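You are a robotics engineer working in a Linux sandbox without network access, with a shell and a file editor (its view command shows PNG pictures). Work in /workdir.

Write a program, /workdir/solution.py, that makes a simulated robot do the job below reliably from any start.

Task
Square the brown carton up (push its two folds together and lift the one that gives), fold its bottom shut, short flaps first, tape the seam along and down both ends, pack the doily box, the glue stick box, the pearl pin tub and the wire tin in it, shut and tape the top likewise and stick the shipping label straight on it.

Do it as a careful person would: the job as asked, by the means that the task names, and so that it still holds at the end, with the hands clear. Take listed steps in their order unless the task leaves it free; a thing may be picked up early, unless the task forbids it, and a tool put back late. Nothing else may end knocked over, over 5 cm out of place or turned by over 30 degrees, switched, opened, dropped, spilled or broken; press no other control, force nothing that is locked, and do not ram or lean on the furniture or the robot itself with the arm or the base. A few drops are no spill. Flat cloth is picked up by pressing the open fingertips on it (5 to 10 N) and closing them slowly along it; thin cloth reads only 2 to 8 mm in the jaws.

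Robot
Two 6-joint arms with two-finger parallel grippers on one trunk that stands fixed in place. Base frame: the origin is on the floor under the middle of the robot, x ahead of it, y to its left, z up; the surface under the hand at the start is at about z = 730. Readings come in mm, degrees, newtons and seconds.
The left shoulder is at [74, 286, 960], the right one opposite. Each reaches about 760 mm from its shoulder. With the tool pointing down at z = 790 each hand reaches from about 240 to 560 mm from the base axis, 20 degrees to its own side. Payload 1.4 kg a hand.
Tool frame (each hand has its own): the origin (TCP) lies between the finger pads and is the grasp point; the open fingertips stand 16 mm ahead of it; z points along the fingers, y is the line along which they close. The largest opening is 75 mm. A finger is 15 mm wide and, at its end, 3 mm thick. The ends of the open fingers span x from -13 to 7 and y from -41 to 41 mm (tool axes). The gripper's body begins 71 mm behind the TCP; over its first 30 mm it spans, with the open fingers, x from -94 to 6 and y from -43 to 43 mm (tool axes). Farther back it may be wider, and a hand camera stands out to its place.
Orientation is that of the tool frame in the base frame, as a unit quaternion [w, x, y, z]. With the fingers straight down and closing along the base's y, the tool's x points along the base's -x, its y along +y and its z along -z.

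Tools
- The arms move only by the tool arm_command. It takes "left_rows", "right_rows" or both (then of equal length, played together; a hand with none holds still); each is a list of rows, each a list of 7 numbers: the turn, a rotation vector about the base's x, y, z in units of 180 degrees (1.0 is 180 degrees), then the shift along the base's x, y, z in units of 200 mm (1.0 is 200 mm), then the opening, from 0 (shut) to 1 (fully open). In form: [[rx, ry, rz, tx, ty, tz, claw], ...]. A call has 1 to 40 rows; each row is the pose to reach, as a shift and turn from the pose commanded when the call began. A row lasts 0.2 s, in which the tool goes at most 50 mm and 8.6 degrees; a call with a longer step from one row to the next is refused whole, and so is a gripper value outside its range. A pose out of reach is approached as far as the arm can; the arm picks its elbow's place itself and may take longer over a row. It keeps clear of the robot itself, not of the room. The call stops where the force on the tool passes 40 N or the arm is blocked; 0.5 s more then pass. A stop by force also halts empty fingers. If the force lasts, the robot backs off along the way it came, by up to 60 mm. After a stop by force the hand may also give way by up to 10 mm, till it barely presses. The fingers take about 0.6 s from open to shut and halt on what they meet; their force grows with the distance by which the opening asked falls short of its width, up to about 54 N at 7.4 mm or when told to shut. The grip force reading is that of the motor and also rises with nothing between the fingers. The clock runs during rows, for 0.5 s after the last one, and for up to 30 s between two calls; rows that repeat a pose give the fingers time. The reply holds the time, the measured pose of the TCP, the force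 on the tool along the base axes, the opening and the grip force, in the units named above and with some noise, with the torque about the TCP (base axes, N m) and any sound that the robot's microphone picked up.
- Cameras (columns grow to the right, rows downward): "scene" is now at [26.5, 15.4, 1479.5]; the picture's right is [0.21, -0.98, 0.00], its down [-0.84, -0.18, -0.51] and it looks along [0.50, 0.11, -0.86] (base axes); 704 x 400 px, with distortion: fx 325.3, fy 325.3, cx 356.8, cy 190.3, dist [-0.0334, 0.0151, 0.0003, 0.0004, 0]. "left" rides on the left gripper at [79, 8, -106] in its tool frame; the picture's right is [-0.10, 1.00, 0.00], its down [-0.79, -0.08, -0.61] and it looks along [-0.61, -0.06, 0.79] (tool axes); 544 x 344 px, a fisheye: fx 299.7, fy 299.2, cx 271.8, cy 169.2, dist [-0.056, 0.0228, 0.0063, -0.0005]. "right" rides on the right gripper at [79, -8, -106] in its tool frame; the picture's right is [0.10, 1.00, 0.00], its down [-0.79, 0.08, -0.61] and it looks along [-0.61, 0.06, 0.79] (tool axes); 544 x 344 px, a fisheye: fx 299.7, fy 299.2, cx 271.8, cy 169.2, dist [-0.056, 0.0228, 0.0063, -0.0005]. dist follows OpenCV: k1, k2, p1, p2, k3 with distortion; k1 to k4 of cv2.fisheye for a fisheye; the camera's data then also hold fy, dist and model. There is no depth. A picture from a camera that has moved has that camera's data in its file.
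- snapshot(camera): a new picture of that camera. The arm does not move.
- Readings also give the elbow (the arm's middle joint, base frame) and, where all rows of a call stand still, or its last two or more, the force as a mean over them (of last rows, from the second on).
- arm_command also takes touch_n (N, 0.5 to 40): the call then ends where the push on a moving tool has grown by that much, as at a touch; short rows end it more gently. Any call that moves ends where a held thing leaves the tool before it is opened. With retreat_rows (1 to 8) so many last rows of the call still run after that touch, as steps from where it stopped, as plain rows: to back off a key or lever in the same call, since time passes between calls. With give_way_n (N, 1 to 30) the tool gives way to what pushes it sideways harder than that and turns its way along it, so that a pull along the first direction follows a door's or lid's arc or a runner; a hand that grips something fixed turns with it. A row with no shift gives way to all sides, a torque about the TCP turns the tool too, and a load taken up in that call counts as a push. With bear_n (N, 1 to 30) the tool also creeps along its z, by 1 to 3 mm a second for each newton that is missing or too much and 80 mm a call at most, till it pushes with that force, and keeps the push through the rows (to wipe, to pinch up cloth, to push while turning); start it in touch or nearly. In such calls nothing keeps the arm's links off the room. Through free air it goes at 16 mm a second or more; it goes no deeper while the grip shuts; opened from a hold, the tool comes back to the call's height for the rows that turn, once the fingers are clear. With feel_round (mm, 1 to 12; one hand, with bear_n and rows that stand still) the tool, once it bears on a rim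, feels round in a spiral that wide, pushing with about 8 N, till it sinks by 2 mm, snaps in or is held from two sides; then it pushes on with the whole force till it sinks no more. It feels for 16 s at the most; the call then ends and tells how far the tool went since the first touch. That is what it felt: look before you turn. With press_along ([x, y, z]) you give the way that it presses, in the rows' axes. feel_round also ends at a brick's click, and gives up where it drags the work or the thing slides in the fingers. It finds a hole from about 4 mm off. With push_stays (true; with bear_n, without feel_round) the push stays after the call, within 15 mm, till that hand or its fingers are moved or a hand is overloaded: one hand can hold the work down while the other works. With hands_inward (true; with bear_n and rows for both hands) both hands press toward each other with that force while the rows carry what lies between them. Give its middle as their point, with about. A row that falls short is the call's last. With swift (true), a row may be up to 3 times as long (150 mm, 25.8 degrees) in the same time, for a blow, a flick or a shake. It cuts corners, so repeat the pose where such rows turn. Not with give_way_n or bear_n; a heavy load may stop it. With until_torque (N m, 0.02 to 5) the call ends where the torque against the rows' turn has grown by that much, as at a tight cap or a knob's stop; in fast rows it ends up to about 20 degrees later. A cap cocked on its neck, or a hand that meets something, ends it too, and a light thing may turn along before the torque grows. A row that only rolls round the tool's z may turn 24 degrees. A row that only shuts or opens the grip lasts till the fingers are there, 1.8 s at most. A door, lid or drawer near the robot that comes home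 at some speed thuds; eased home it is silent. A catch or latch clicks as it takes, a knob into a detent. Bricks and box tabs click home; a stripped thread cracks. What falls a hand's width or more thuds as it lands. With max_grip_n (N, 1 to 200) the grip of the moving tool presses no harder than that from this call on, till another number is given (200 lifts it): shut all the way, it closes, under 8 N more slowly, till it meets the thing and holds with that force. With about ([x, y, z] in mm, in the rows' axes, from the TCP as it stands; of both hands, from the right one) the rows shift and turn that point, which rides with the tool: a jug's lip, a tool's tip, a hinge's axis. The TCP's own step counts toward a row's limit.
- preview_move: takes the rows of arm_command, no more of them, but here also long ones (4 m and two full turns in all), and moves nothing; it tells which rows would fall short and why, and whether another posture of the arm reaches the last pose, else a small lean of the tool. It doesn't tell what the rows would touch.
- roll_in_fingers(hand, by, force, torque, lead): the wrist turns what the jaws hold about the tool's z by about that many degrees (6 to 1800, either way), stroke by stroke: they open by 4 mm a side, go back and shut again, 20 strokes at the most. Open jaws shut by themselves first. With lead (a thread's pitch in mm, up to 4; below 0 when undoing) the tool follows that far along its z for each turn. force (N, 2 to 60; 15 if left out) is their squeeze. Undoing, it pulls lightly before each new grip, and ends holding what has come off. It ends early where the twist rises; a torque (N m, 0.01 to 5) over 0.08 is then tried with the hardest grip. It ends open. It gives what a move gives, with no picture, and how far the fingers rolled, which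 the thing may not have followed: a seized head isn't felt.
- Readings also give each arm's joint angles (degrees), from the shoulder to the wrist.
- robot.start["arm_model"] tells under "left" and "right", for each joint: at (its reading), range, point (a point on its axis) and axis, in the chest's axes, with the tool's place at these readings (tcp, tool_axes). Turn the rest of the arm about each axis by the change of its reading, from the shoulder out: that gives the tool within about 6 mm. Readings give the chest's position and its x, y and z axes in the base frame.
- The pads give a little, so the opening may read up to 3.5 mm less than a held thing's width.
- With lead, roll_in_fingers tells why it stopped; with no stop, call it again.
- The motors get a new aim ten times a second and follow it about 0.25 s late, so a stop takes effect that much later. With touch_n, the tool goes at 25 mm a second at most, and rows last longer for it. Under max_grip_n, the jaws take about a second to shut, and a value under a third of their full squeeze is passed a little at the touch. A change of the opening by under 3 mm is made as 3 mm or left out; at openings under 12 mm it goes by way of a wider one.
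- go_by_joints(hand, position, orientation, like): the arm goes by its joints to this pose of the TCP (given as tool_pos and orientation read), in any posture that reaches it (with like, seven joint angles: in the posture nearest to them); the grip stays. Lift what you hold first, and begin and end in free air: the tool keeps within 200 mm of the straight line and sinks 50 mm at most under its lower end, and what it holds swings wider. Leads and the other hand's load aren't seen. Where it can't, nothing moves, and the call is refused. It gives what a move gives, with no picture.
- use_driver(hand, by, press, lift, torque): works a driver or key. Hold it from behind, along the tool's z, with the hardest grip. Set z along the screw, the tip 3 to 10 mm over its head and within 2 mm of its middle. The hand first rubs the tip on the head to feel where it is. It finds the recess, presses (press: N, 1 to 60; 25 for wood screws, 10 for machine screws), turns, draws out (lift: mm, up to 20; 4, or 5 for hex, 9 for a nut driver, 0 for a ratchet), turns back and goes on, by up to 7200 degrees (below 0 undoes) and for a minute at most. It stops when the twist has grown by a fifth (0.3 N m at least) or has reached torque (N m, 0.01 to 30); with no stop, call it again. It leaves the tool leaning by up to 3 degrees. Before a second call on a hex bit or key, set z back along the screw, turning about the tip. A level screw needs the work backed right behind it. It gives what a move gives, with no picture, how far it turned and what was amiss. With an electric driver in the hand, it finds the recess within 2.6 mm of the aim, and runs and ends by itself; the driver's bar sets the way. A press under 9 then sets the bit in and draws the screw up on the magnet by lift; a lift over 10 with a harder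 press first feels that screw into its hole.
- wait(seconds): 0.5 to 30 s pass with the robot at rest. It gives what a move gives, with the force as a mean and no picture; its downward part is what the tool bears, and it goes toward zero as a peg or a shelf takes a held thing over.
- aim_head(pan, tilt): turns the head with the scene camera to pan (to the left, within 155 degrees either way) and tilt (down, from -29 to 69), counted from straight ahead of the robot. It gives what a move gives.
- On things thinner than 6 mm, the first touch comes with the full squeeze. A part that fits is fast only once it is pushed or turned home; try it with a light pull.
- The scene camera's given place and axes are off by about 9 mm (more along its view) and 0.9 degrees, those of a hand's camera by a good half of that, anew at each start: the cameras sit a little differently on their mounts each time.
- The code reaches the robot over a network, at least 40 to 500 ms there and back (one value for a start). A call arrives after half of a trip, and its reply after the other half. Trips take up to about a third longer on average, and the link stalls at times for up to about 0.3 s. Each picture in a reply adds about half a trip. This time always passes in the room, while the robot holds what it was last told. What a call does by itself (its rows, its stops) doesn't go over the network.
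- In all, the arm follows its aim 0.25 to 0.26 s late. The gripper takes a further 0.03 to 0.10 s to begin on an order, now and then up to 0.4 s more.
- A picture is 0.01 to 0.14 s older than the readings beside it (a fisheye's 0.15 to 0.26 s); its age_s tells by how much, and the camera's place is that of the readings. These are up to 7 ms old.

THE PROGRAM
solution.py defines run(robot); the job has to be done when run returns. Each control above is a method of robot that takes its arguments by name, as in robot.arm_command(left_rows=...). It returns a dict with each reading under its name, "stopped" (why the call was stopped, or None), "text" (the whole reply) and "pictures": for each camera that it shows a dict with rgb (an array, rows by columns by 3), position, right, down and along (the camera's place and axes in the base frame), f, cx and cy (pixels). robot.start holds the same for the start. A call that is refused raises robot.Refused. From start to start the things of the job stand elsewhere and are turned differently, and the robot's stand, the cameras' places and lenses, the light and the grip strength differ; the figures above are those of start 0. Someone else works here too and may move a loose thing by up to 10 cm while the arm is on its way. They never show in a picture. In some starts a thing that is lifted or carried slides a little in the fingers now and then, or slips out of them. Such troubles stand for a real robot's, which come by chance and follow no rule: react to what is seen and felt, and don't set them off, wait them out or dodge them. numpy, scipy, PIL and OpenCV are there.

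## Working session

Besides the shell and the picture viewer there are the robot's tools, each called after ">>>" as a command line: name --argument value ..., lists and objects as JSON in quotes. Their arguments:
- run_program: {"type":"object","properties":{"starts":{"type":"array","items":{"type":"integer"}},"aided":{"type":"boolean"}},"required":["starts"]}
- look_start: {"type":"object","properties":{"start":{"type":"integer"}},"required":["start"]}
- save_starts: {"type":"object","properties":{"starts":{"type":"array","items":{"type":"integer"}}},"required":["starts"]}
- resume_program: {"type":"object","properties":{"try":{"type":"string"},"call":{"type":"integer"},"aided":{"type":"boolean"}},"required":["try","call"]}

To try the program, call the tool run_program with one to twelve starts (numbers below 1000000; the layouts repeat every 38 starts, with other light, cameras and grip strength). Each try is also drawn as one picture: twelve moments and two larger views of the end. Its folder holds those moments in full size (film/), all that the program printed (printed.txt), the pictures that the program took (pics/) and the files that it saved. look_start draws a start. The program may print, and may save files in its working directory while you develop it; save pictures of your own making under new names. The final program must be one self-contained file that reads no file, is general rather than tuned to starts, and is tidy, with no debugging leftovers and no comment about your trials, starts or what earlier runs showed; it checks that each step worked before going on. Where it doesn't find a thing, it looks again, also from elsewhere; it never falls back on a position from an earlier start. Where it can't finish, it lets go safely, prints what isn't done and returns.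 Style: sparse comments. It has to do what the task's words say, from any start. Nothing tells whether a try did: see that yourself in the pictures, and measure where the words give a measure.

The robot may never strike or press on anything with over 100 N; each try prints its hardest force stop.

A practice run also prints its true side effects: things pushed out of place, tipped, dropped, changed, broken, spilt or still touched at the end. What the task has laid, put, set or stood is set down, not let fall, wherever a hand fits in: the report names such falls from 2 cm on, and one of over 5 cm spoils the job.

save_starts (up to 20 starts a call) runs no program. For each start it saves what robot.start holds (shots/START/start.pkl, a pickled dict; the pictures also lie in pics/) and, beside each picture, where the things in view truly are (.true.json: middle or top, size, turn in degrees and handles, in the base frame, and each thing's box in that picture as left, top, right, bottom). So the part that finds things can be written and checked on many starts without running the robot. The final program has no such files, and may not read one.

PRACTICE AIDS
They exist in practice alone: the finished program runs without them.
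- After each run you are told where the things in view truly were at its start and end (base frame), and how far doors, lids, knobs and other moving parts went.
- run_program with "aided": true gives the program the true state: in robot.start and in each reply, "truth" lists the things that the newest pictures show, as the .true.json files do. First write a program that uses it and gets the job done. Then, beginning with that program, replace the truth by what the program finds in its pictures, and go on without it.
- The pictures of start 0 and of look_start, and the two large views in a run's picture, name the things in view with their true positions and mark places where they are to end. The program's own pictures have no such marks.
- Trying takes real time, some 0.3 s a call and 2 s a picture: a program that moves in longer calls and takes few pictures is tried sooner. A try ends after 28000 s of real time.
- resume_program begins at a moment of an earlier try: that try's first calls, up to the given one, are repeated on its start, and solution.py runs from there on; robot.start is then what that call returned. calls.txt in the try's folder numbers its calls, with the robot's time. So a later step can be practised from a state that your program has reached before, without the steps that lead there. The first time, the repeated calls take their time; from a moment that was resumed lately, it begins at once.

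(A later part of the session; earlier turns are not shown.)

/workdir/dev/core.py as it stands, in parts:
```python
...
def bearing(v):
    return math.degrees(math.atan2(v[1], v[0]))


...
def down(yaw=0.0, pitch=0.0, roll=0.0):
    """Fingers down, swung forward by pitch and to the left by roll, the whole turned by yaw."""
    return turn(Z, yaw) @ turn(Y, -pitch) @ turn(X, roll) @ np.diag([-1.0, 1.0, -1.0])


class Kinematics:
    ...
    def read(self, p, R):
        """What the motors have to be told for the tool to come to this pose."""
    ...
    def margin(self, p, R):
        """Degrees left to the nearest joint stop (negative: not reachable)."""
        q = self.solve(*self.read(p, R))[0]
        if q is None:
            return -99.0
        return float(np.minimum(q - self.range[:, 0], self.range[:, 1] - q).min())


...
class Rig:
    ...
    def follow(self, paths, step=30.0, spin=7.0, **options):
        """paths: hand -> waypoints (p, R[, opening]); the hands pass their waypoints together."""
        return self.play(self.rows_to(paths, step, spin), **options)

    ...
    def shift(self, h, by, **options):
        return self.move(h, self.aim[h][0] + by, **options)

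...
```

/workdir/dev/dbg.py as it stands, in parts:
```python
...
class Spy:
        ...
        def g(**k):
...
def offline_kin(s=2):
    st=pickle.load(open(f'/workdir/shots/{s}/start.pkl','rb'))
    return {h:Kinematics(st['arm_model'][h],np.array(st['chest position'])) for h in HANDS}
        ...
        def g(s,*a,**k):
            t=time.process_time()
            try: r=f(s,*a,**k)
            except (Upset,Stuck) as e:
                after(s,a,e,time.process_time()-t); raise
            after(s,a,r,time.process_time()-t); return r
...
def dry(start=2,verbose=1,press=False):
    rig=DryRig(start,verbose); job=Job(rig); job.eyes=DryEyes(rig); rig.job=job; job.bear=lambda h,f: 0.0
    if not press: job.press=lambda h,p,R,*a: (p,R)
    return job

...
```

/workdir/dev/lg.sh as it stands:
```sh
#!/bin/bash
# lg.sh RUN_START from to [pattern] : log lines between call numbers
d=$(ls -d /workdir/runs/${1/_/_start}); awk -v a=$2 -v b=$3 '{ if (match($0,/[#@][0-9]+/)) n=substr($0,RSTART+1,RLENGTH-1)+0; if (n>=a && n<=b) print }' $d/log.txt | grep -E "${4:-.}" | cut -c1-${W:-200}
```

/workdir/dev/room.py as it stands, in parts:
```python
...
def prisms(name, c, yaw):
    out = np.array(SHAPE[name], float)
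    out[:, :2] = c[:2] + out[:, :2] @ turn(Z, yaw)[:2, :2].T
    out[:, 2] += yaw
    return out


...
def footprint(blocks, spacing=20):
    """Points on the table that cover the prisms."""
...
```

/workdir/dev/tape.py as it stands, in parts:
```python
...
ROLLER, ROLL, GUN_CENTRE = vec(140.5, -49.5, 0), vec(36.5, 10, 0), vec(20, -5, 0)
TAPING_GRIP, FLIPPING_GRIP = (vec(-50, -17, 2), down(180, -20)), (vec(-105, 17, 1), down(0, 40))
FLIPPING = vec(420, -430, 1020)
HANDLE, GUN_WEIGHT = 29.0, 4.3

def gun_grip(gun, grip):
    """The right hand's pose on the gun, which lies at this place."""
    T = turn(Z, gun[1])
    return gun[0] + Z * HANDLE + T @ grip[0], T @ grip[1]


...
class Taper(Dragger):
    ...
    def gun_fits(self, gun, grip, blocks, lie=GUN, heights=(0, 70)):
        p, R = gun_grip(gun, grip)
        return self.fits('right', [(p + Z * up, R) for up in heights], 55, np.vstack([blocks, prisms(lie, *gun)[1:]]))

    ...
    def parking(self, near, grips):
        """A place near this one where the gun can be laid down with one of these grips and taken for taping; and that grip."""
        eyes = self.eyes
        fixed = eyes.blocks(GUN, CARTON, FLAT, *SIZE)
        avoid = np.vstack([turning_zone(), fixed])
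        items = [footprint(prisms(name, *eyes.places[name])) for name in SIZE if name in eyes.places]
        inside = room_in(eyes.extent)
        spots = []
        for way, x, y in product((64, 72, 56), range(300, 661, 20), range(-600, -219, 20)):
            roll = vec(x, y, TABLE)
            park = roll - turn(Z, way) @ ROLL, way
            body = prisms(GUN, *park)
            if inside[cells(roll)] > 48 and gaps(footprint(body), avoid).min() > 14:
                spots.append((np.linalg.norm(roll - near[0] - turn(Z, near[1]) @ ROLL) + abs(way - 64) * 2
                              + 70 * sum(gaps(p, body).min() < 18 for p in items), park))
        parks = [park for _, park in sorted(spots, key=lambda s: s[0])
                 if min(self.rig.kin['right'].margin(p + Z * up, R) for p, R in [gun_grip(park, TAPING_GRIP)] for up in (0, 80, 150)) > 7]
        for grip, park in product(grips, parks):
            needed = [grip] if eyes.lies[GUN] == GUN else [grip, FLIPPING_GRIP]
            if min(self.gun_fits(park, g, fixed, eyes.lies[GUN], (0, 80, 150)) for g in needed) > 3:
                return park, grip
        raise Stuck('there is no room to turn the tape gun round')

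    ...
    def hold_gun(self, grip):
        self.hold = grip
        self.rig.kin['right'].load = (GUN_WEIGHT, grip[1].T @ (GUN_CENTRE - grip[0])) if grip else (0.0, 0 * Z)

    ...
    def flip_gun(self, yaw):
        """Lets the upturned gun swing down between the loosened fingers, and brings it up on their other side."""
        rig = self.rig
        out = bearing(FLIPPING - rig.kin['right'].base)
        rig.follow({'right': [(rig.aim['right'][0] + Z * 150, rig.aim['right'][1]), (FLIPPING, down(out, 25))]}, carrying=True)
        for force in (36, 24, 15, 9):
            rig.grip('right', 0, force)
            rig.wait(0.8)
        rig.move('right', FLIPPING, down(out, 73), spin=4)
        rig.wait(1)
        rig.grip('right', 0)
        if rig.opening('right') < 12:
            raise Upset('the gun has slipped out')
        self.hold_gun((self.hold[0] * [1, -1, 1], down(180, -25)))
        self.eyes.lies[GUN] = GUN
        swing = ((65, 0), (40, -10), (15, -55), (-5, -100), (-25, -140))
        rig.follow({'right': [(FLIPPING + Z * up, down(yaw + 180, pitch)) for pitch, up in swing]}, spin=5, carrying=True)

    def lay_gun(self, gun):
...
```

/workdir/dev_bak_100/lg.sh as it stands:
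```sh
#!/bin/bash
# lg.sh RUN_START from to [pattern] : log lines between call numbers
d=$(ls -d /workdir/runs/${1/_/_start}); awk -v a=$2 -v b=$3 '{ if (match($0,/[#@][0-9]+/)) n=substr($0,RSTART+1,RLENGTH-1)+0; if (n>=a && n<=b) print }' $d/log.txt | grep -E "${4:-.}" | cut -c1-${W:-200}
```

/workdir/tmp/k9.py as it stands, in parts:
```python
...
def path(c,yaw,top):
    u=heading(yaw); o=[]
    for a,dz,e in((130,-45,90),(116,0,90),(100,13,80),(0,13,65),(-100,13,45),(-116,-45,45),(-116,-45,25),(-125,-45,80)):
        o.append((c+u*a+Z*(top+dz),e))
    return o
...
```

```bash
cd /workdir/dev; cat > ../tmp/t_flip.py <<'E'
import sys; sys.path.insert(0,'/workdir/dev')
from dbg import *
K=offline_kin(5)['right']
hold=(vec(-105,-17,1),down(180,-17))
body=(footprint(prisms(GUN,Z*TABLE,0),30)-Z*TABLE)
body=np.vstack([body+Z*28,body-Z*28])
def gunpts(p,R): return p+(body-hold[0])@hold[1]@R.T
for st in ((420,-430),(400,-400),(380,-450),(450,-400)):
    out=bearing(vec(*st,0)-K.base); print(st,round(out))
    for t,pitch,z in ((0,73,1020),(0,55,1010),(0.15,40,985),(0.3,28,960),(0.5,15,930),(0.7,0,900),(0.85,-13,880),(1,-25,860)):
        o=''
        for park in (56,64,72):
            yaw=out+t*(park-180-out); p=vec(*st,z); R=down(yaw,pitch); g=gunpts(p,R)
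            o+=f' | m {K.margin(p,R):.0f} low {g[:,2].min()-730:.0f} x {g[:,0].min():.0f}'
        print('  ',t,pitch,z,o)
print('post-flip hold at parks')
for way in (56,64,72):
  for x,y in ((455,-420),(500,-420),(530,-410),(420,-450),(400,-480),(380,-420),(480,-480),(350,-500)):
    park=vec(x,y,730),way
    print(way,x,y,[[round(K.margin(p+Z*up,R)) for up in (0,70,130)] for g in (TAPING_GRIP,FLIPPING_GRIP,(vec(-105,-17,1),down(180,-25))) for p,R in [gun_grip(park,g)]])
E
python3 ../tmp/t_flip.py
```

```text
(420, -430) -20
   0 73 1020  | m 33 low 33 x 368 | m 33 low 33 x 368 | m 33 low 33 x 368
   0 55 1010  | m 51 low 27 x 328 | m 51 low 27 x 328 | m 51 low 27 x 328
   0.15 40 985  | m 56 low 24 x 293 | m 56 low 24 x 293 | m 57 low 24 x 293
   0.3 28 960  | m 41 low 28 x 283 | m 42 low 28 x 282 | m 43 low 28 x 280
   0.5 15 930  | m 28 low 39 x 303 | m 29 low 39 x 296 | m 30 low 39 x 290
   0.7 0 900  | m 23 low 67 x 347 | m 23 low 67 x 333 | m 22 low 67 x 320
   0.85 -13 880  | m 27 low 103 x 388 | m 24 low 103 x 370 | m 21 low 103 x 352
   1 -25 860  | m 31 low 95 x 381 | m 34 low 95 x 387 | m 28 low 95 x 387
(400, -400) -16
   0 73 1020  | m 29 low 33 x 352 | m 29 low 33 x 352 | m 29 low 33 x 352
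   0 55 1010  | m 46 low 27 x 306 | m 46 low 27 x 306 | m 46 low 27 x 306
   0.15 40 985  | m 56 low 24 x 273 | m 56 low 24 x 272 | m 56 low 24 x 270
   0.3 28 960  | m 41 low 28 x 262 | m 42 low 28 x 260 | m 43 low 28 x 259
   0.5 15 930  | m 30 low 39 x 280 | m 31 low 39 x 273 | m 31 low 39 x 267
   0.7 0 900  | m 26 low 67 x 324 | m 26 low 67 x 311 | m 25 low 67 x 298
   0.85 -13 880  | m 31 low 103 x 367 | m 28 low 103 x 349 | m 26 low 103 x 331
   1 -25 860  | m 29 low 95 x 361 | m 37 low 95 x 367 | m 33 low 95 x 367
(380, -450) -25
   0 73 1020  | m 29 low 33 x 322 | m 29 low 33 x 322 | m 29 low 33 x 322
   0 55 1010  | m 46 low 27 x 283 | m 46 low 27 x 283 | m 46 low 27 x 283
   0.15 40 985  | m 56 low 24 x 253 | m 56 low 24 x 252 | m 56 low 24 x 252
   0.3 28 960  | m 42 low 28 x 246 | m 43 low 28 x 244 | m 44 low 28 x 242
   0.5 15 930  | m 31 low 39 x 268 | m 32 low 39 x 260 | m 32 low 39 x 254
   0.7 0 900  | m 26 low 67 x 310 | m 25 low 67 x 297 | m 25 low 67 x 284
   0.85 -13 880  | m 28 low 103 x 351 | m 26 low 103 x 332 | m 23 low 103 x 314
   1 -25 860  | m 38 low 95 x 341 | m 33 low 95 x 347 | m 27 low 95 x 347
(450, -400) -14
   0 73 1020  | m 36 low 33 x 404 | m 36 low 33 x 404 | m 36 low 33 x 404
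   0 55 1010  | m 54 low 27 x 354 | m 54 low 27 x 354 | m 54 low 27 x 354
   0.15 40 985  | m 56 low 24 x 321 | m 56 low 24 x 319 | m 57 low 24 x 317
   0.3 28 960  | m 40 low 28 x 311 | m 40 low 28 x 309 | m 41 low 28 x 308
   0.5 15 930  | m 25 low 39 x 328 | m 26 low 39 x 321 | m 27 low 39 x 316
   0.7 0 900  | m 21 low 67 x 373 | m 20 low 67 x 360 | m 20 low 67 x 347
   0.85 -13 880  | m 27 low 103 x 416 | m 24 low 103 x 398 | m 21 low 103 x 380
   1 -25 860  | m 24 low 95 x 411 | m 33 low 95 x 417 | m 29 low 95 x 417
post-flip hold at parks
56 455 -420 [[32, 32, 26], [17, 17, 17], [42, 32, 22]]
56 500 -420 [[28, 28, 22], [22, 22, 21], [38, 29, 18]]
56 530 -410 [[25, 25, 20], [27, 27, 21], [34, 27, 17]]
56 420 -450 [[39, 36, 25], [8, 8, 8], [40, 29, 18]]
56 400 -480 [[44, 33, 22], [2, 2, 2], [35, 24, 14]]
56 380 -420 [[40, 40, 30], [6, 6, 6], [47, 35, 24]]
56 480 -480 [[36, 25, 14], [12, 12, 9], [28, 18, 7]]
56 350 -500 [[44, 32, 21], [-7, -7, -7], [33, 22, 12]]
64 455 -420 [[40, 31, 20], [7, 7, 7], [34, 24, 13]]
64 500 -420 [[36, 26, 14], [12, 12, 9], [28, 18, 7]]
64 530 -410 [[33, 22, 10], [16, 16, 8], [25, 15, 2]]
64 420 -450 [[41, 30, 19], [-1, -1, -1], [31, 21, 10]]
64 400 -480 [[38, 27, 16], [-6, -6, -6], [26, 16, 5]]
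64 380 -420 [[47, 37, 25], [-2, -2, -2], [40, 29, 18]]
64 480 -480 [[27, 17, 5], [3, 3, -5], [14, 3, -99]]
64 350 -500 [[38, 27, 16], [-14, -14, -14], [25, 15, 4]]
72 455 -420 [[35, 25, 14], [-1, -1, -1], [24, 14, 3]]
72 500 -420 [[28, 17, 5], [3, 3, -4], [14, 3, -99]]
72 530 -410 [[22, 11, -99], [7, 5, -8], [-99, -99, -99]]
72 420 -450 [[35, 24, 13], [-8, -8, -8], [22, 12, 1]]
72 400 -480 [[32, 21, 10], [-13, -13, -13], [17, 6, -6]]
72 380 -420 [[44, 32, 21], [-10, -10, -10], [33, 22, 11]]
72 480 -480 [[17, 6, -99], [-5, -8, -99], [-99, -99, -99]]
72 350 -500 [[33, 22, 11], [-21, -21, -21], [17, 7, -4]]
```

```bash
cd /workdir/dev; python3 - <<'E'
import re
s=open('tape.py').read()
s=s.replace("""TAPING_GRIP, FLIPPING_GRIP = (vec(-50, -17, 2), down(180, -20)), (vec(-105, 17, 1), down(0, 40))
FLIPPING = vec(420, -430, 1020)
""","""TAPING_GRIP = vec(-50, -17, 2), down(180, -20)
FLIPPING_GRIP, FLIPPED_GRIP = (vec(-105, 17, 1), down(0, 40)), (vec(-105, -17, 1), down(180, -25))
FLIPPING = vec(420, -430, 1040)
""")
s=s.replace("""        for grip, park in product(grips, parks):
            needed = [grip] if eyes.lies[GUN] == GUN else [grip, FLIPPING_GRIP]
            if min(self.gun_fits(park, g, fixed, eyes.lies[GUN], (0, 80, 150)) for g in needed) > 3:
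                return park, grip
""","""        lie = eyes.lies[GUN]
        if lie != GUN:
            parks = [park for park in parks
                     if self.gun_fits(park, FLIPPING_GRIP, fixed, lie) > 6 and self.gun_fits(park, FLIPPED_GRIP, fixed) > 6]
        for grip, park in product(grips, parks):
            if self.gun_fits(park, grip, fixed, lie, (0, 80, 150)) > 3:
                return park, grip
""")
s=s.replace("""        rig.follow({'right': [(rig.aim['right'][0] + Z * 150, rig.aim['right'][1]), (FLIPPING, down(out, 25))]}, carrying=True)
""","""        rig.follow({'right': [(rig.aim['right'][0] + Z * 70, down(yaw - 15, 35)), (FLIPPING, down(out, 25))]}, carrying=True)
""")
s=s.replace("""        self.hold_gun((self.hold[0] * [1, -1, 1], down(180, -25)))
        self.eyes.lies[GUN] = GUN
        swing = ((65, 0), (40, -10), (15, -55), (-5, -100), (-25, -140))
        rig.follow({'right': [(FLIPPING + Z * up, down(yaw + 180, pitch)) for pitch, up in swing]}, spin=5, carrying=True)
""","""        self.hold_gun((self.hold[0] * [1, -1, 1], FLIPPED_GRIP[1]))
        self.eyes.lies[GUN] = GUN
        swing = ((0, 55, -10), (0.15, 40, -35), (0.3, 28, -60), (0.5, 15, -95), (0.7, 0, -130), (1, -25, -170))
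        rig.follow({'right': [(FLIPPING + Z * up, down(out + (yaw - 180 - out) * t, pitch)) for t, pitch, up in swing]},
                   spin=5, carrying=True)
""")
open('tape.py','w').write(s)
E
cat > ../tmp/t_flip2.py <<'E'
import sys; sys.path.insert(0,'/workdir/dev')
from dbg import *
job=dry(5,2); e=job.eyes
park=vec(480,-420,730),56
e.places[GUN]=park; e.lies[GUN]=UPTURNED_GUN
job.rig.aim['right']=gun_grip(park,FLIPPING_GRIP); job.rig.shift('right',Z*70); job.hold=FLIPPING_GRIP
job.rig.opening=lambda h: 20
job.flip_gun(56); job.lay_gun(park)
E
python3 ../tmp/t_flip2.py; python3 ../tmp/t_gun.py 12
```

```text
    {'r': 20} gap 540 plate 147
   flip_gun:116 {'r': 24} gap 449 plate 118
   flip_gun:118 {'r': 24} gap 449 plate 227
   flip_gun:118 {'r': 24} gap 449 plate 227
   flip_gun:118 {'r': 24} gap 449 plate 227
   flip_gun:118 {'r': 24} gap 449 plate 227
   flip_gun:120 {'r': 30} gap 395 plate 122
   flip_gun:122 {'r': 37} gap 395 plate 122
   flip_gun:128 {'r': 20} gap 397 plate 131
   lay_gun:134 {'r': 30} gap 540 plate 160
   lay_gun:135 {'r': 38} gap 541 plate 173
   lay_gun:138 {'r': 40} gap 541 plate 173
   lay_gun:139 {'r': 40} gap 541 plate 172
   lay_gun:140 {'r': 27} gap 541 plate 172
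{'tape gun': (array([ 461.9, -426.5]), 64), 'shipping label': (array([535.2, 331.8]), -109), 'poster': (array([633.8, -17.4]), 12), 'doily box': (array([285.6, 239.9]), 165), 'glue stick box': (array([369.6, 345.6]), -96), 'pearl pin tub': (array([ 492., -272.]), 4), 'wire tin': (array([ 396., -304.]), -1), 'carton': (array([420.4, -61.6]), -44)} (array([ 461.9, -426.5,  730. ]), 64)
[ 762. -341.  163.] tap drag right [-220.    0.] grip -60.0 B 25 park [ 453.  -417.2] 64 1.8s
[243 -12  66] upt drag right [50.  86.6] grip -60.0 F 25 park [ 473.  -417.2] 64 2.8s
[ 643. -310.  157.] tap drag right [-100.    0.] grip -60.0 B 25 park [ 453.  -417.2] 64 1.8s
[ 358. -314.  131.] tap  grip -60.0 B 20 park [ 453.  -417.2] 64 1.4s
[ 698. -303.   53.] tap  grip -60.0 F 55 park [ 447.9 -415.9] 56 1.3s
[ 532. -316.  173.] upt  grip -60.0 B 25 park [ 473.  -417.2] 64 2.2s
[ 566. -301.  140.] tap  grip -60.0 B 25 park [ 453.  -417.2] 64 1.3s
[ 714. -404.  -64.] upt drag right [-46.   38.6] grip -60.0 F 55 park [ 447.9 -415.9] 56 2.3s
[ 605. -409. -126.] upt drag right [-50.   86.6] grip -60.0 B 25 park [ 473.  -417.2] 64 2.7s
[ 463. -389. -147.] tap  grip -60.0 B 5 park [ 453.  -417.2] 64 1.3s
[ 757. -414.  162.] upt drag right [-206.7   75.2] grip -60.0 B 25 park [ 473.  -417.2] 64 2.7s
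[ 346. -428.  109.] tap  grip -60.0 B 20 park [ 453.  -417.2] 64 1.3s
```

>>> resume_program --try "097_start5" --call 238 --aided true

```text
start 5: the program ran to its end; ended at 675 s after 128 calls; force stops 0; side effects: none; picture: runs/104_start5/film.png
truly, at the start (base frame, mm): brown carton middle [319.0, -80.0, 732.0], turned -51.0 degrees; doily box middle [430.0, 112.0, 746.0], turned -31.0 degrees; brown carton inside top [289.0, -105.0, 803.0], turned -51.0 degrees; glue stick box middle [284.0, 119.0, 741.0], turned -145.0 degrees; pearl pin tub middle [593.0, -295.0, 747.0], turned -167.0 degrees; wire tin middle [653.0, -371.0, 743.0], turned -29.0 degrees; shipping label middle [567.0, 284.0, 805.0], turned -113.0 degrees; brown carton left top flap middle [361.0, -8.0, 738.0], turned to 0.0 degrees (shut 90.0, open 0.0); brown carton front top flap middle [383.0, -29.0, 732.0], turned to 0.0 degrees (shut 90.0, open 0.0); brown carton left wall middle [301.0, -57.0, 738.0], turned to 2.0 degrees (shut 90.0, open 0.0); teal tape gun middle [436.0, -485.0, 759.0], turned 21.0 degrees; brown carton left bottom flap middle [240.0, -105.0, 738.0], turned to 0.0 degrees (shut 90.0, open 0.0); brown carton front bottom flap middle [256.0, -131.0, 732.0], turned to 0.0 degrees (shut 90.0, open 0.0); brown carton back top flap middle [471.0, -137.0, 741.0], turned to 0.0 degrees (shut 90.0, open 0.0); brown carton back wall middle [408.0, -189.0, 741.0], turned to 178.0 degrees (shut 90.0, open 0.0); label feeder middle [591.0, 274.0, 767.0], turned -113.0 degrees
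truly, at the end (base frame, mm): brown carton middle [364.0, -118.0, 846.0], turned -46.0 degrees; doily box middle [414.0, 283.0, 746.0], turned -62.0 degrees; brown carton inside top [416.0, -68.0, 886.0], turned -46.0 degrees; glue stick box middle [300.0, 235.0, 741.0], turned 166.0 degrees; pearl pin tub middle [374.0, -270.0, 747.0], turned 123.0 degrees; wire tin middle [393.0, -384.0, 743.0], turned -8.0 degrees; shipping label middle [567.0, 284.0, 805.0], turned -113.0 degrees; doily ruffle middle [214.0, 504.0, 769.0], turned 31.0 degrees; ribbon bow middle [320.0, 524.0, 762.0], turned 101.0 degrees; doily ruffle middle [132.0, 488.0, 769.0], turned -16.0 degrees; doily ruffle middle [280.0, 604.0, 769.0], turned -63.0 degrees; doily ruffle middle [198.0, 588.0, 769.0], turned -110.0 degrees; pick board middle [206.0, 546.0, 743.0], turned -79.0 degrees; teal tape gun middle [470.0, -509.0, 759.0], turned 60.0 degrees; brown carton front bottom flap middle [390.0, -93.0, 892.0], turned to 90.3 degrees (shut 90.0, open 0.0); brown carton right bottom flap middle [465.0, -118.0, 888.0], turned to 90.6 degrees (shut 90.0, open 0.0)
truly, parts that move: brown carton left top flap turns from 90 (shut) to 0 (open) degrees: 0 at the start, 0 to 0 on the way, 0 at the end; brown carton front top flap turns from 90 (shut) to 0 (open) degrees: 0 at the start, 0 to 1.9 on the way, 1.9 at the end; brown carton left wall turns from 90 (shut) to 0 (open) degrees: 2 at the start, 2 to 87.3 on the way, 87.3 at the end; brown carton left bottom flap turns from 90 (shut) to 0 (open) degrees: 0 at the start, 0 to 89.9 on the way, 89.9 at the end; brown carton front bottom flap turns from 90 (shut) to 0 (open) degrees: 0 at the start, 0 to 90.3 on the way, 90.3 at the end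; brown carton back top flap turns from 90 (shut) to 0 (open) degrees: 0 at the start, -0.9 to 0 on the way, -0.9 at the end; brown carton back wall turns from 90 (shut) to 0 (open) degrees: 178 at the start, 92.7 to 178 on the way, 92.7 at the end; brown carton back bottom flap turns from 90 (shut) to 0 (open) degrees: 90.3 at the start, 90.3 to 90.3 on the way, 90.3 at the end
  #240 HEARD thud withdraw:36
== 5 taping the bottom call 242 t460 | c[364, -118, 846] y-46 t90 bbf=90 fbf=90 ftf=2 lbf=89 lw=87 rbf=91
!! #276 Upset the tape gun has moved confirm:123<drag:121
!! #286 Upset the tape gun has moved confirm:123<drag:121
!! #312 Upset the tape gun has moved confirm:123<take_gun:81
   gun {'name': 'teal tape gun', 'centre': [483.0, -472.0, 989.0], 'size': [307.0, 125.0, 58.0], 'yaw': -18.0, 'tilt': 142, 'foot_top_z': [872.0, 1106.0], 'handles': [[418.0, -432.0, 1046.0]]}
   gun {'name': 'teal tape gun', 'centre': [471.0, -469.0, 976.0], 'size': [307.0, 125.0, 58.0], 'yaw': -19.0, 'tilt': 130, 'foot_top_z': [840.0, 1113.0], 'handles': [[419.0, -433.0, 1047.0]]}
   gun {'name': 'teal tape gun', 'centre': [451.0, -462.0, 964.0], 'size': [307.0, 125.0, 58.0], 'yaw': -19.0, 'tilt': 113, 'foot_top_z': [811.0, 1117.0], 'handles': [[422.0, -434.0, 1050.0]]}
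   gun {'name': 'teal tape gun', 'centre': [443.0, -460.0, 960.0], 'size': [307.0, 125.0, 58.0], 'yaw': -20.0, 'tilt': 106, 'foot_top_z': [804.0, 1116.0], 'handles': [[424.0, -435.0, 1050.0]]}
   gun {'name': 'teal tape gun', 'centre': [443.0, -461.0, 967.0], 'size': [307.0, 125.0, 58.0], 'yaw': -27.0, 'tilt': 107, 'foot_top_z': [810.0, 1125.0], 'handles': [[425.0, -433.0, 1056.0]]}
== 6 turning the carton over call 366 t675 | c[364, -118, 846] y-46 t90 bbf=90 fbf=90 ftf=2 lbf=90 lw=87 rbf=91
```

```bash
cd /workdir/dev; W=230 ./lg.sh 104_5 238 370 '^@|!!|flip|lay_gun|\?'; python3 -c "
import pickle
V=pickle.load(open('/workdir/runs/104_start5/views.pkl','rb'))
for n,r in V.items(): print(n,r['name'],r['where'],{k:r['truth']['teal tape gun'][k] for k in ('centre','yaw','tilt')} if 'teal tape gun' in r['truth'] else '')
"
```

```text
@243 carton [423.5 -63.2] -45.5 skew 84.6 [90.  90.  69.8 84.8] agree 0.81 err [5.6 7.5] 0.5 -2.7 | c[364, -118, 846] y-46 t90 bbf=90 fbf=90 ftf=2 lbf=89 lw=87 rbf=91 0.1s
@244 locate tape gun worth 0.37 [ 564.6 -324.4  132. ] err [-26.4 -72.4] 18.0 (old) 0.2s
@244 locate upturned tape gun worth 0.44 [ 636.5 -443.5  127.4] err [  45.5 -191.5] 13.4 (old) TILT 90 0.3s
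@244 drag_plan ('right', array([[-0.9,  0.2,  0.3],
@245 locate doily box worth 0.96 [412.4 290.  119. ] err [-1.6  7. ] 1.0 0.1s
@245 locate glue stick box worth 0.92 [297.1 242.4 166.8] err [-2.9  7.4] 0.8 0.0s
@245 locate pearl pin tub worth 0.87 [ 553.2 -306.7    0. ] err [3.2 5.3] 0.0 0.0s
@245 locate wire tin worth 0.89 [ 477.  -336.4    0. ] err [7.  3.6] 0.0 0.0s
@246 locate wire tin worth 0.90 [ 477.  -336.7    0. ] err [7.  3.3] 0.0 0.0s
@249 confirm wire tin  err [5.7 3. ] 0.0
@254 spot (array([ 396., -384.,  730.]), -14.036243467926479, 25) 0.4s
@260 locate pearl pin tub worth 0.87 [ 553.6 -306.6    0. ] err [3.6 5.4] 0.0 0.0s
@263 confirm pearl pin tub  err [3.  5.1] 0.0
@268 spot (array([ 364., -272.,  730.]), 5.2623953995951185, 25) 0.7s
!! #276 Upset the tape gun has moved confirm:123<drag:121
@276 confirm tape gun the tape gun has moved err [8.5 6.5] -0.6
@281 carton [423.5 -63.3] -45.7 skew 85.0 [90. 90. 72. 86.] agree 0.82 err [5.6 7.3] 0.3 -2.3 | c[364, -118, 846] y-46 t90 bbf=90 fbf=90 ftf=2 lbf=90 lw=87 rbf=91 0.1s
@282 locate tape gun worth 0.31 [ 397.5 -220.2 -150.2] err [-230.5  229.8] 81.8 (old) 0.1s
@282 locate upturned tape gun worth 0.44 [ 630.2 -433.8  126.5] err [ 2.2 16.2] -1.5 (old) TILT 176 0.3s
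@282 drag_plan ('right', array([[-0.9,  0.2,  0.3],
@283 locate doily box worth 0.96 [412.4 290.1 119. ] err [-1.6  7.1] 1.0 0.1s
@283 locate glue stick box worth 0.92 [297.9 241.5 167. ] err [-2.1  6.5] 1.0 0.0s
@283 locate pearl pin tub worth 0.88 [ 377.3 -264.8    0. ] err [3.3 5.2] 0.0 0.0s
@283 locate wire tin worth 0.86 [ 397.5 -380.9    0. ] err [4.5 3.1] 0.0 0.0s
!! #286 Upset the tape gun has moved confirm:123<drag:121
@286 confirm tape gun the tape gun has moved err [ 2.2 16.2] -1.5
@291 carton [423.5 -63.2] -45.4 skew 84.3 [90.  90.  68.2 84. ] agree 0.82 err [5.6 7.5] 0.6 -3.0 | c[364, -118, 846] y-46 t90 bbf=90 fbf=90 ftf=2 lbf=90 lw=87 rbf=91 0.1s
@292 locate tape gun worth 0.31 [ 397.9 -220.2 -148.7] err [-230.1  229.8] 83.3 (old) 0.1s
@292 locate upturned tape gun worth 0.43 [ 629.1 -431.5  126. ] err [ 1.1 18.5] -2.0 (old) TILT 176 0.3s
@292 drag_plan ('right', array([[-0.9,  0.2,  0.3],
@293 locate doily box worth 0.96 [412.4 290.  118.8] err [-1.6  7. ] 0.8 0.1s
@293 locate glue stick box worth 0.93 [297.6 242.4 167.6] err [-2.4  7.4] 1.6 0.0s
@293 locate pearl pin tub worth 0.88 [ 377.1 -264.7    0. ] err [3.1 5.3] 0.0 0.0s
@293 locate wire tin worth 0.86 [ 397.6 -380.9    0. ] err [4.6 3.1] 0.0 0.0s
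@296 confirm tape gun  err [ 1.1 18.5] -2.0
@308 locate tape gun worth 0.37 [ 412.2 -264.3  149.4] err [-164.8   95.7] 21.4 0.2s
@308 locate upturned tape gun worth 0.51 [ 580.4 -346.7  126.5] err [ 3.4 13.3] -1.5 TILT 176 0.3s
@308 parking ((array([ 467.9, -495.9,  730. ]), 56), (array([-60.,  17.,   1.]), array([[ 0.9, -0. , -0.4],
@309 locate doily box worth 0.96 [412.4 290.  119. ] err [-1.6  7. ] 1.0 0.1s
@309 locate glue stick box worth 0.92 [297.9 241.3 167. ] err [-2.1  6.3] 1.0 0.0s
@309 locate pearl pin tub worth 0.88 [ 377.1 -264.7    0. ] err [3.1 5.3] 0.0 0.0s
@309 locate wire tin worth 0.86 [ 398.3 -380.8    0. ] err [5.3 3.2] 0.0 0.0s
!! #312 Upset the tape gun has moved confirm:123<take_gun:81
@312 confirm tape gun the tape gun has moved err [ 3.4 13.3] -1.5
@317 carton [423.6 -63.2] -45.5 skew 84.7 [90.  90.  69.5 84.2] agree 0.82 err [5.7 7.4] 0.5 -2.6 | c[364, -118, 846] y-46 t90 bbf=90 fbf=90 ftf=2 lbf=90 lw=87 rbf=91 0.1s
@318 locate tape gun worth 0.37 [ 411.3 -264.7  150.6] err [-165.7   95.3] 22.6 0.1s
@318 locate upturned tape gun worth 0.51 [ 580.4 -347.   126.5] err [ 3.4 13. ] -1.5 TILT 176 0.3s
@318 parking ((array([ 467.9, -495.9,  730. ]), 56), (array([-60.,  17.,   1.]), array([[ 0.9, -0. , -0.4],
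@319 locate doily box worth 0.96 [411.6 290.2 117.5] err [-2.4  7.2] -0.5 0.1s
@319 locate glue stick box worth 0.92 [297.9 241.2 167. ] err [-2.1  6.2] 1.0 0.0s
@319 locate pearl pin tub worth 0.88 [ 377.2 -264.8    0. ] err [3.2 5.2] 0.0 0.0s
@319 locate wire tin worth 0.86 [ 398.3 -381.2    0. ] err [5.3 2.8] 0.0 0.0s
@322 confirm tape gun  err [ 3.4 13. ] -1.5
  #328 lay_gun:134<park:167  R [ 423.3 -548.2  793.8] F[-0.2 -0.1 -2.9] o21.8   
  #329 lay_gun:135<park:167 {'touch_n': 15} R [ 419.4 -548.6  772.8] F[ 0.1 -0.5 -4.2] o21.8   
  #330 lay_gun:138<park:167  R [ 421.2 -546.8  779.9] F[-1.3  1.  -4.7] o21.8   
  #331 lay_gun:139<park:167 {'max_grip_n': 200} R [ 422.8 -546.8  780.3] F[ 1.6 -1.4 -0.6] o54.8   
  #332 lay_gun:140<park:167  R [ 422.6 -546.7  870. ] F[ 0.5 -1.3 -2. ] o54.8   
@334 locate tape gun worth 0.31 [ 399.9 -220.9 -146.6] err [-55.1 274.1] -27.6 0.2s
@334 locate upturned tape gun worth 0.60 [ 466.6 -487.9   56.2] err [11.6  7.1] -4.8 TILT 176 0.2s
@337 confirm tape gun  err [14.8 10. ] -4.6
  #342 flip_gun:116<park:159  R [ 422.2 -437.6 1052.4] F[-2.6 -0.3 -5.2] o21.8   
  #343 flip_gun:118<park:159 {'max_grip_n': 36} R [ 423.4 -437.5 1052.1] F[ 1.7  1.1 -3.6] o21.8   
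  #344 flip_gun:119<park:159 {'seconds': 0.8} L [284.6 405.6 999.2] F[-0.2  0.6  0.6] o48.1 R [ 423.4 -437.5 1052. ] F[ 1.   0.1 -3.3] o21.8   
  #346 flip_gun:118<park:159 {'max_grip_n': 24} R [ 423.6 -437.9 1052.4] F[ 3.5  0.2 -2.5] o21.8   
  #347 flip_gun:119<park:159 {'seconds': 0.8} L [284.6 405.6 999.2] F[ 0.2 -0.3  0.2] o48.1 R [ 423.5 -437.8 1052.3] F[ 0.6 -0.1 -4.1] o21.8   
  #349 flip_gun:118<park:159 {'max_grip_n': 15} R [ 424.8 -438.  1053.3] F[-1.8  0.2 -5.4] o21.8   
  #350 flip_gun:119<park:159 {'seconds': 0.8} L [284.6 405.6 999.2] F[1. 0. 0.] o48.1 R [ 424.8 -438.  1053.3] F[-0.8  0.6 -4.6] o21.8   
  #352 flip_gun:118<park:159 {'max_grip_n': 9} R [ 426.1 -438.8 1053. ] F[ 2.  -1.2 -3.4] o21.8   
  #353 flip_gun:119<park:159 {'seconds': 0.8} L [284.6 405.6 999.2] F[ 0.  -0.5  0.5] o48.1 R [ 426.1 -438.8 1053. ] F[ 1.4 -0.7 -3.3] o21.8   
  #355 flip_gun:120<park:159  R [ 422.5 -435.3 1064.2] F[ 1.9 -0.7 -2.7] o21.5   
  #356 flip_gun:121<park:159 {'seconds': 1} L [284.6 405.6 999.2] F[ 0.1 -0.7 -0.4] o48.1 R [ 422.4 -435.4 1064. ] F[ 0.6  0.8 -3.7] o21.8   
  #358 flip_gun:122<park:159 {'max_grip_n': 200} R [ 422.5 -435.3 1063.8] F[ 0.4 -0.2 -3.8] o21.8   
  #359 flip_gun:128<park:159  R [ 424.9 -437.9  882.4] F[ 2.  -2.3 -4.2] o21.8   
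  #360 lay_gun:134<park:160  R [ 426.1 -599.1  795. ] F[-1.4  2.7 -3.5] o21.8   
  #361 lay_gun:135<park:160 {'touch_n': 15} R [ 424.1 -600.2  777.1] F[-0.2  1.1 -1.2] o21.8   
  #362 lay_gun:138<park:160  R [ 431.3 -598.9  784.9] F[-1.6 -1.1 -1. ] o21.8   
  #363 lay_gun:139<park:160 {'max_grip_n': 200} R [ 429.6 -597.   785.3] F[ 1.8 -1.7 -0.2] o54.8   
  #364 lay_gun:140<park:160  R [ 429.7 -595.7  873.7] F[ 1.6 -1.7 -0.6] o54.8   
@366 locate tape gun worth 0.70 [ 474.4 -504.5   61. ] err [4.4 4.5] 1.0 0.2s
@366 locate upturned tape gun worth 0.11 [ 369.8 -311.9  133.4] err [-100.2  197.1] 73.4 0.1s
243 scene view:37<look:46 
244 scene view:37<look:46 
245 scene view:37<look:46 
246 scene view:37<look:46 
249 right view:37<confirm:114 {'centre': [628.0, -450.0, 757.0], 'yaw': 128.0, 'tilt': 176}
260 scene view:37<look:46 
263 right view:37<confirm:114 {'centre': [628.0, -450.0, 757.0], 'yaw': 128.0, 'tilt': 176}
276 right view:37<confirm:114 {'centre': [628.0, -450.0, 757.0], 'yaw': 128.0, 'tilt': 176}
281 scene view:37<look:46 
282 scene view:37<look:46 
283 scene view:37<look:46 
286 right view:37<confirm:114 {'centre': [628.0, -450.0, 757.0], 'yaw': 128.0, 'tilt': 176}
291 scene view:37<look:46 
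292 scene view:37<look:46 
293 scene view:37<look:46 
296 right view:37<confirm:114 {'centre': [628.0, -450.0, 757.0], 'yaw': 128.0, 'tilt': 176}
308 scene view:37<look:46 {'centre': [577.0, -360.0, 757.0], 'yaw': 128.0, 'tilt': 176}
309 scene view:37<look:46 {'centre': [577.0, -360.0, 757.0], 'yaw': 128.0, 'tilt': 176}
312 right view:37<confirm:114 {'centre': [577.0, -360.0, 757.0], 'yaw': 128.0, 'tilt': 176}
317 scene view:37<look:46 {'centre': [577.0, -360.0, 757.0], 'yaw': 128.0, 'tilt': 176}
318 scene view:37<look:46 {'centre': [577.0, -360.0, 757.0], 'yaw': 128.0, 'tilt': 176}
319 scene view:37<look:46 {'centre': [577.0, -360.0, 757.0], 'yaw': 128.0, 'tilt': 176}
322 right view:37<confirm:114 {'centre': [577.0, -360.0, 757.0], 'yaw': 128.0, 'tilt': 176}
334 scene view:37<look:46 {'centre': [455.0, -495.0, 757.0], 'yaw': 61.0, 'tilt': 176}
337 right view:37<confirm:114 {'centre': [455.0, -495.0, 757.0], 'yaw': 61.0, 'tilt': 176}
345 scene flip_gun:119<park:159 {'centre': [483.0, -472.0, 989.0], 'yaw': -18.0, 'tilt': 142}
348 scene flip_gun:119<park:159 {'centre': [471.0, -469.0, 976.0], 'yaw': -19.0, 'tilt': 130}
351 scene flip_gun:119<park:159 {'centre': [451.0, -462.0, 964.0], 'yaw': -19.0, 'tilt': 113}
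354 scene flip_gun:119<park:159 {'centre': [443.0, -460.0, 960.0], 'yaw': -20.0, 'tilt': 106}
357 scene flip_gun:121<park:159 {'centre': [443.0, -461.0, 967.0], 'yaw': -27.0, 'tilt': 107}
366 scene view:37<look:46 {'centre': [470.0, -509.0, 759.0], 'yaw': 60.0, 'tilt': 0}
```

View /workdir/runs/104_start5/film.png

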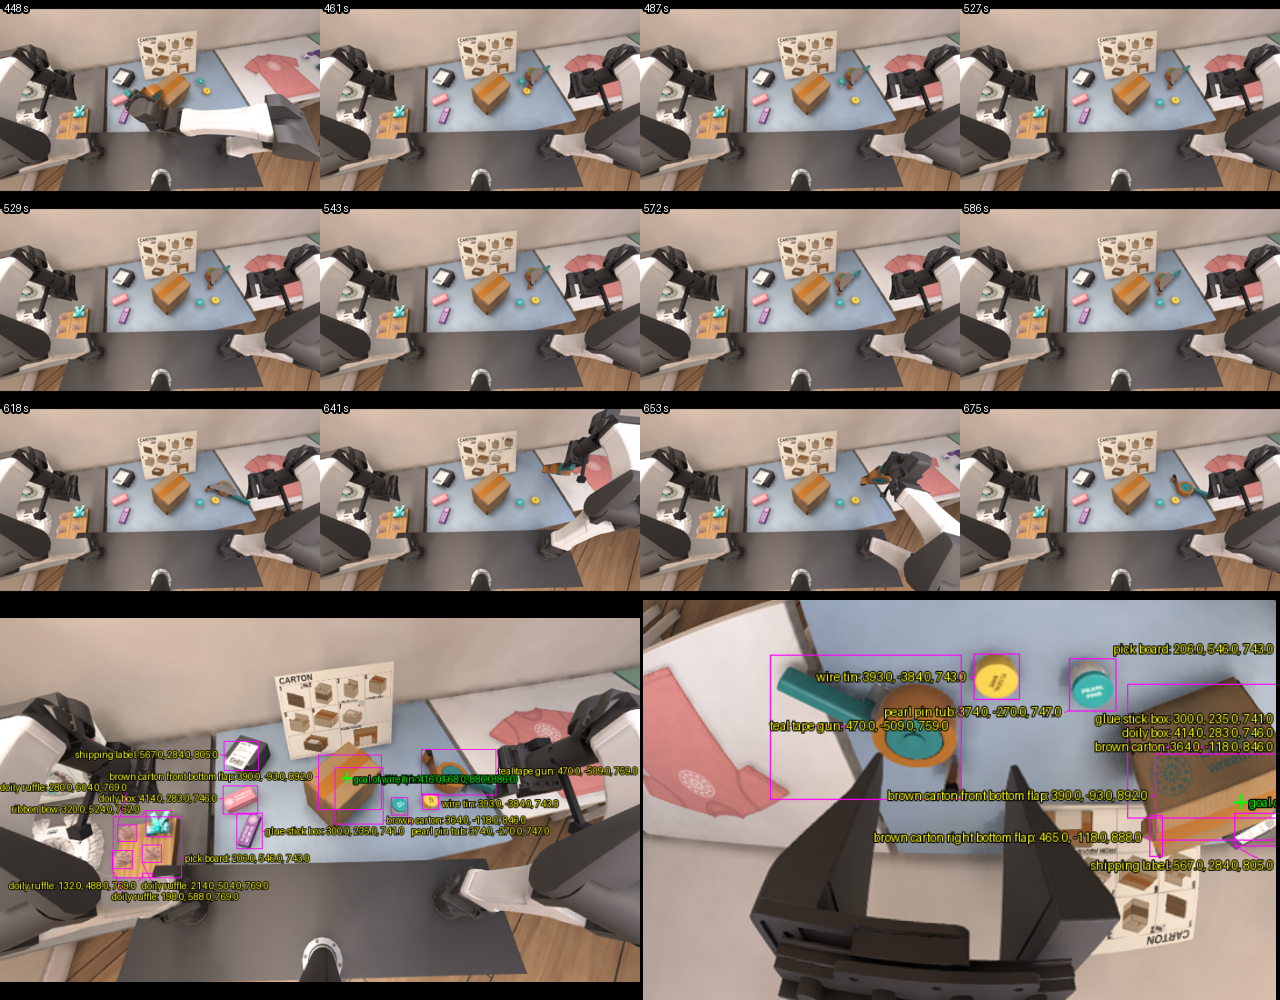

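```bash
cd /workdir/dev; sed -n 1,211p shapes.py
```

```text
from vision import *
from scipy.ndimage import binary_fill_holes, map_coordinates

CELL = 4.0
PALE = 0.3  # paper and walls are less brown than this
GRID = np.stack(np.meshgrid(np.arange(60, 960, CELL), np.arange(-720, 640, CELL), [TABLE], indexing='ij'), -1)[:, :, 0]


def block(x, y, length, width, low, high):
    edge = np.linspace(-0.5, 0.5, 5)
    ring = [(a, b) for a in edge for b in edge if max(abs(a), abs(b)) == 0.5]
    return np.array([(x + a * length, y + b * width, z) for a, b in ring for z in (low, high)])


def drum(x, y, radius, low, high):
    return np.array([vec(x, y, z) + heading(a) * radius for a in range(0, 360, 15) for z in (low, high)])


# The convex coloured parts of each thing, in its own frame.
PARTS = {DOILIES: [('pink', block(0, 0, 105, 54, 0, 32))], GLUE: [('purple', block(0, 0, 108, 40, 0, 22))],
         TUB: [('teal', drum(0, 0, 26, 27, 35))], TIN: [('yellow', drum(0, 0, 25.5, 0, 26))],
         GUN: [('teal', drum(36.5, 10, 36.5, 55, 55)), ('teal', block(-90, -17, 127, 20, 11, 47))],
         UPTURNED_GUN: [('teal', np.minimum(drum(36.5, -10, 34, 54, 54), (99, -20, 99))), ('teal', block(-95, 17, 117, 19, 8, 42))],
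         LABEL: [('white', block(0, 0, 76, 114, 75, 75))] * 2 + [('black', block(0, 26, 110, 108, 75, 75))],
         FLAT: [('card', block(70, 0, 347, 232, 0, 7))]}


def placed(name, x):
    T, at = turn(Z, x[2]).T, vec(x[0], x[1], TABLE)
    return [(colour, at + pts @ T) for colour, pts in PARTS[name]]


def climb(score, x, steps, finest):
    x, scale = np.array(x, float), 1.0
    best = score(x)
    while scale > finest:
        moved = False
        for step in np.diag(steps)[np.flatnonzero(steps)] * scale:
            for sign in (1, -1):
                while (value := score(x + sign * step)) > best + 1e-3:
                    x, best, moved = x + sign * step, value, True
        scale /= 1 if moved else 2
    return x


def table_tint(cams):
    """The colour of the bare table in one camera's pictures."""
    tints = []
    for cam in cams:
        px = np.stack(np.meshgrid(*(np.arange(0, n, 3) for n in cam.rgb.shape[1::-1])), -1)
        tint = chroma(cv2.blur(cam.rgb, (3, 3)))[::3, ::3]
        good = (cam.rays(px)[..., 2] < -0.2) & (np.abs(cam.on_plane(px, TABLE)[..., :2] - (450, -50)) < (220, 400)).all(2)
        tints.append(tint[good & (cam.rgb[::3, ::3].mean(2) > 85) & (np.abs(tint).max(2) < 0.3)])
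    tint = np.vstack(tints)
    warmth = tint[:, 0] - tint[:, 1]
    return np.median(tint[warmth < np.percentile(warmth, 10) + 0.08], 0)


def cells(points):
    """The map's row and column of each point."""
    index = np.rint((points[..., :2] - GRID[0, 0, :2]) / CELL).astype(int)
    return tuple(np.moveaxis(np.clip(index, 0, np.array(GRID.shape[:2]) - 1), -1, 0))


def room_in(mask):
    """For each cell of a map, how far it lies inside the mask."""
    return cv2.distanceTransform(np.pad(mask, 1).astype(np.uint8), cv2.DIST_L2, 5)[1:-1, 1:-1] * CELL


class View:
    """The colours in a picture, counted from the table's, for laying outlines over them."""

    def __init__(self, cam, reference, backdrop=False):
        self.cam, self.backdrop = cam, backdrop
        self.tint = (chroma(cam.rgb) - reference).astype(np.float32)
        self.light = cam.rgb.mean(2, dtype=np.float32)
        soft = cv2.blur(self.tint, (3, 3))
        self.table = (soft[..., 0] - soft[..., 1] < 0.12) & (np.linalg.norm(soft, axis=2) < 0.2) & (self.light > 70)
        self.level = float(np.median(self.light[self.table])) if self.table.sum() > 500 else 180.0
        self.table &= (self.light > self.level / 2) & (self.light < 249)
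        self.dark = (self.light < self.level * 0.55) & (np.linalg.norm(soft, axis=2) < 0.36)
        self.shares, self.sums = {}, {}
        cam.warmth = (self.tint[..., 0] - self.tint[..., 1]) / 0.78

    def share(self, colour):
        """How much of each pixel has this colour; print on it counts with it."""
        if colour not in self.shares:
            if colour in ('white', 'black'):
                share = np.clip((self.light / self.level - 0.6) / 0.5, 0, 1) * (np.linalg.norm(self.tint, axis=2) < 0.4)
                share = 1 - share if colour == 'black' else share
            else:
                value, floor = self.measure(colour)
                pale = PALE if colour == 'card' else 0.0
                peak, low = (f(cv2.blur(value, (2, 2)), np.ones((5, 5))) for f in (cv2.dilate, cv2.erode))
                low = np.minimum(low, pale)
                share = np.clip((value - low) / (np.maximum(peak, floor) - low) * 1.5 - 0.25, 0, 1) * (peak > pale * 1.2)
            if colour != 'black':
                solid = (share > 0.5).astype(np.uint8)
                solid = solid if colour == 'white' else cv2.morphologyEx(solid, cv2.MORPH_CLOSE, np.ones((3, 3)))
                solid = solid if colour == 'white' else binary_fill_holes(solid).astype(np.uint8)
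                share = np.maximum(share, cv2.erode(solid, np.ones((3, 3))))
            self.shares[colour] = share.astype(np.float32)
        return self.shares[colour]

    def measure(self, colour):
        """A value that is high on this colour, and the least that a clear patch of it has."""
        red, blue = self.tint[..., 0], self.tint[..., 1]
        lit = np.clip(self.light / 25 - 1, 0, 1)
        if colour == 'teal':
            glossy = np.minimum(-red - blue, 0.3) * (red < -0.03) * (self.light > 0.6 * self.level)
            return np.maximum(-red * lit, glossy), 0.3
        if colour == 'paper':
            return np.clip(0.62 - red + blue, 0, 0.3) * ~self.dark * (self.light > 0.8 * self.level), 0.3
        magenta = np.maximum(0.8 * red + 0.6 * blue, 0) * lit
        warm = np.maximum(0.5 * red - 0.87 * blue, 0) * lit
        weight = (magenta if colour in ('pink', 'purple') else warm) ** 4
        core = cv2.blur(self.tint * weight[..., None], (5, 5)) / (cv2.blur(weight, (5, 5)) + 1e-9)[..., None]
        if colour in ('pink', 'purple'):
            hue = np.degrees(np.arctan2(core[..., 1] + 0.1, core[..., 0] - 0.08))
            low, high = (-8, 33) if colour == 'pink' else (33, 80)
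            return magenta * (low < hue) * (hue < high), 0.2
        hue, strength = np.degrees(np.arctan2(core[..., 1], core[..., 0])), np.linalg.norm(core, axis=2)
        yellow = (-95 < hue) & (hue < -68) & (strength > 0.5)
        if colour == 'yellow':
            return warm * yellow, 0.6
        brown = warm * (-85 < hue) * (hue < -38) * ~yellow * ~self.dark
        return (np.maximum(brown - 0.55, 0), 0.22) if colour == 'tape' else (np.minimum(brown, 0.5), 0.46)

    def inside(self, colour, pts):
        """Within the outline of a convex body: pixels of that colour, pixels that are surely not, and all."""
        if colour not in self.sums:
            share = self.share(colour)
            bare = cv2.dilate(self.table.astype(np.uint8), np.ones((5, 5))) > 0
            against = (1 - share) * np.where(bare | (colour in ('white', 'black')), 1, np.where(self.dark, 0.05, 0.3))
            telling = np.logical_not(self.backdrop) if colour == 'card' else 1
            self.sums[colour] = [np.cumsum(np.pad(a * telling, 1), 1) for a in (share, against)]
        hull = cv2.convexHull(self.cam.project(pts).astype(np.float32))[:, 0].astype(float)
        hull = np.vstack([hull, hull[:1]])
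        along = np.r_[0, np.cumsum(np.linalg.norm(np.diff(hull, axis=0), axis=1))]
        at = np.union1d(along, np.linspace(0, along[-1], int(min(along[-1] / 1.5, 600)) + 2))
        x, y = (np.interp(at, along, hull[:, k]) for k in (0, 1))
        dy, x, y = np.diff(y), (x[1:] + x[:-1]) / 2, (y[1:] + y[:-1]) / 2
        return vec(*(map_coordinates(a, [y + 1, x + 0.5], order=1, mode='nearest') @ dy for a in self.sums[colour]), x @ dy)

    def cover(self, parts):
        return sum(self.inside(colour, pts) for colour, pts in parts)

    def match(self, model, starts, steps, cost=lambda x: 0.0):
        """The x that puts the parts model(x) best on their colours."""
        def score(x):
            right, wrong, _ = self.cover(model(x))
            return right - wrong - cost(x)

        rough = [climb(score, x, steps, 0.4) for x in sorted(starts, key=score)[-6:]]
        return climb(score, max(rough, key=score), np.array(steps) / 4, 0.1)

    def blobs(self, colour, height, least=25):
        """The patches of a colour: their place at this height and their pixel count."""
        count, _, stats, middles = cv2.connectedComponentsWithStats((self.share(colour) > 0.5).astype(np.uint8))
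        return [(self.cam.on_plane(middles[k], TABLE + height), stats[k, 4]) for k in range(1, count)
                if stats[k, 4] >= least and self.cam.rays(middles[k])[2] < -0.1]

    def plan(self, picture, height=0.0):
        """The picture as a map of the plane at this height."""
        px = self.cam.project(GRID + Z * height).astype(np.float32)
        ahead = (GRID + Z * height - self.cam.p) @ self.cam.R[:, 2] > 30
        return cv2.remap(picture.astype(np.float32), px[..., 0], px[..., 1], cv2.INTER_LINEAR) * ahead

    def label_starts(self, allowed):
        """Where a white patch of the label's size has black on three sides."""
        white = self.plan(self.share('white'), 75)
        near = GRID[:45, :45] - GRID[22, 22] + Z * TABLE
        best = []
        for yaw in range(-180, 0, 10):
            feeder, label = (gaps(near, part[None]) for part in prisms(LABEL, 0 * Z, yaw))
            paper, rim = label < -2, (label > 4) & (feeder < -4)
            fit = cv2.filter2D(white, -1, paper / paper.sum() - rim / rim.sum()) * allowed(GRID)
            best.append((fit.max(), *GRID.reshape(-1, 3)[fit.argmax(), :2], yaw))
        return [max(best)[1:]]

    def worth(self, name, x):
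        """From 0 to 1: how well the picture shows the thing at this place."""
        parts = placed(name, x)
        right, wrong, area = self.cover(parts[:1] if name == LABEL else parts)
        if name == LABEL:
            black, _, top = self.inside(*parts[2])
            return right / area * min(1, black / top / 0.36)
        return (right + (area - right - wrong) / 4) / area

    def refine(self, name, starts):
        return self.match(lambda x: placed(name, x), starts, (6, 6, 0 if name in ROUND else 6))

    def locate(self, name, allowed):
        """The likeliest place (x, y, yaw) of a thing on the table, after its worth."""
        if name == LABEL:
            x = self.refine(name, self.label_starts(allowed))
            return self.worth(name, x), x
        colour, pts = PARTS[name][0]
        middle = pts.mean(0)
        turns = (0,) if name in ROUND else range(0, 360, 8) if name in (GUN, UPTURNED_GUN) else range(-160, 0, 45)
        found = [(0.0, np.zeros(3))]
        for at, count in self.blobs(colour, middle[2]):
            starts = [vec(*(at - turn(Z, yaw) @ middle)[:2], yaw) for yaw in turns]
            if allowed(at) and 0.25 < count / self.inside(*placed(name, starts[0])[0])[2] < 1.9:
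                x = self.refine(name, starts)
                explained = min(1, self.inside(*placed(name, x)[0])[0] / count * 1.15)
                found.append((self.worth(name, x) * explained ** 2, x))
        worth, x = max(found, key=lambda f: f[0])
        if name == FLAT and wrap(x[2]) > 0:
            x = x + vec(*(heading(x[2]) * WIDTH)[:2], 180)
        return worth, vec(*x[:2], wrap(x[2]))
```

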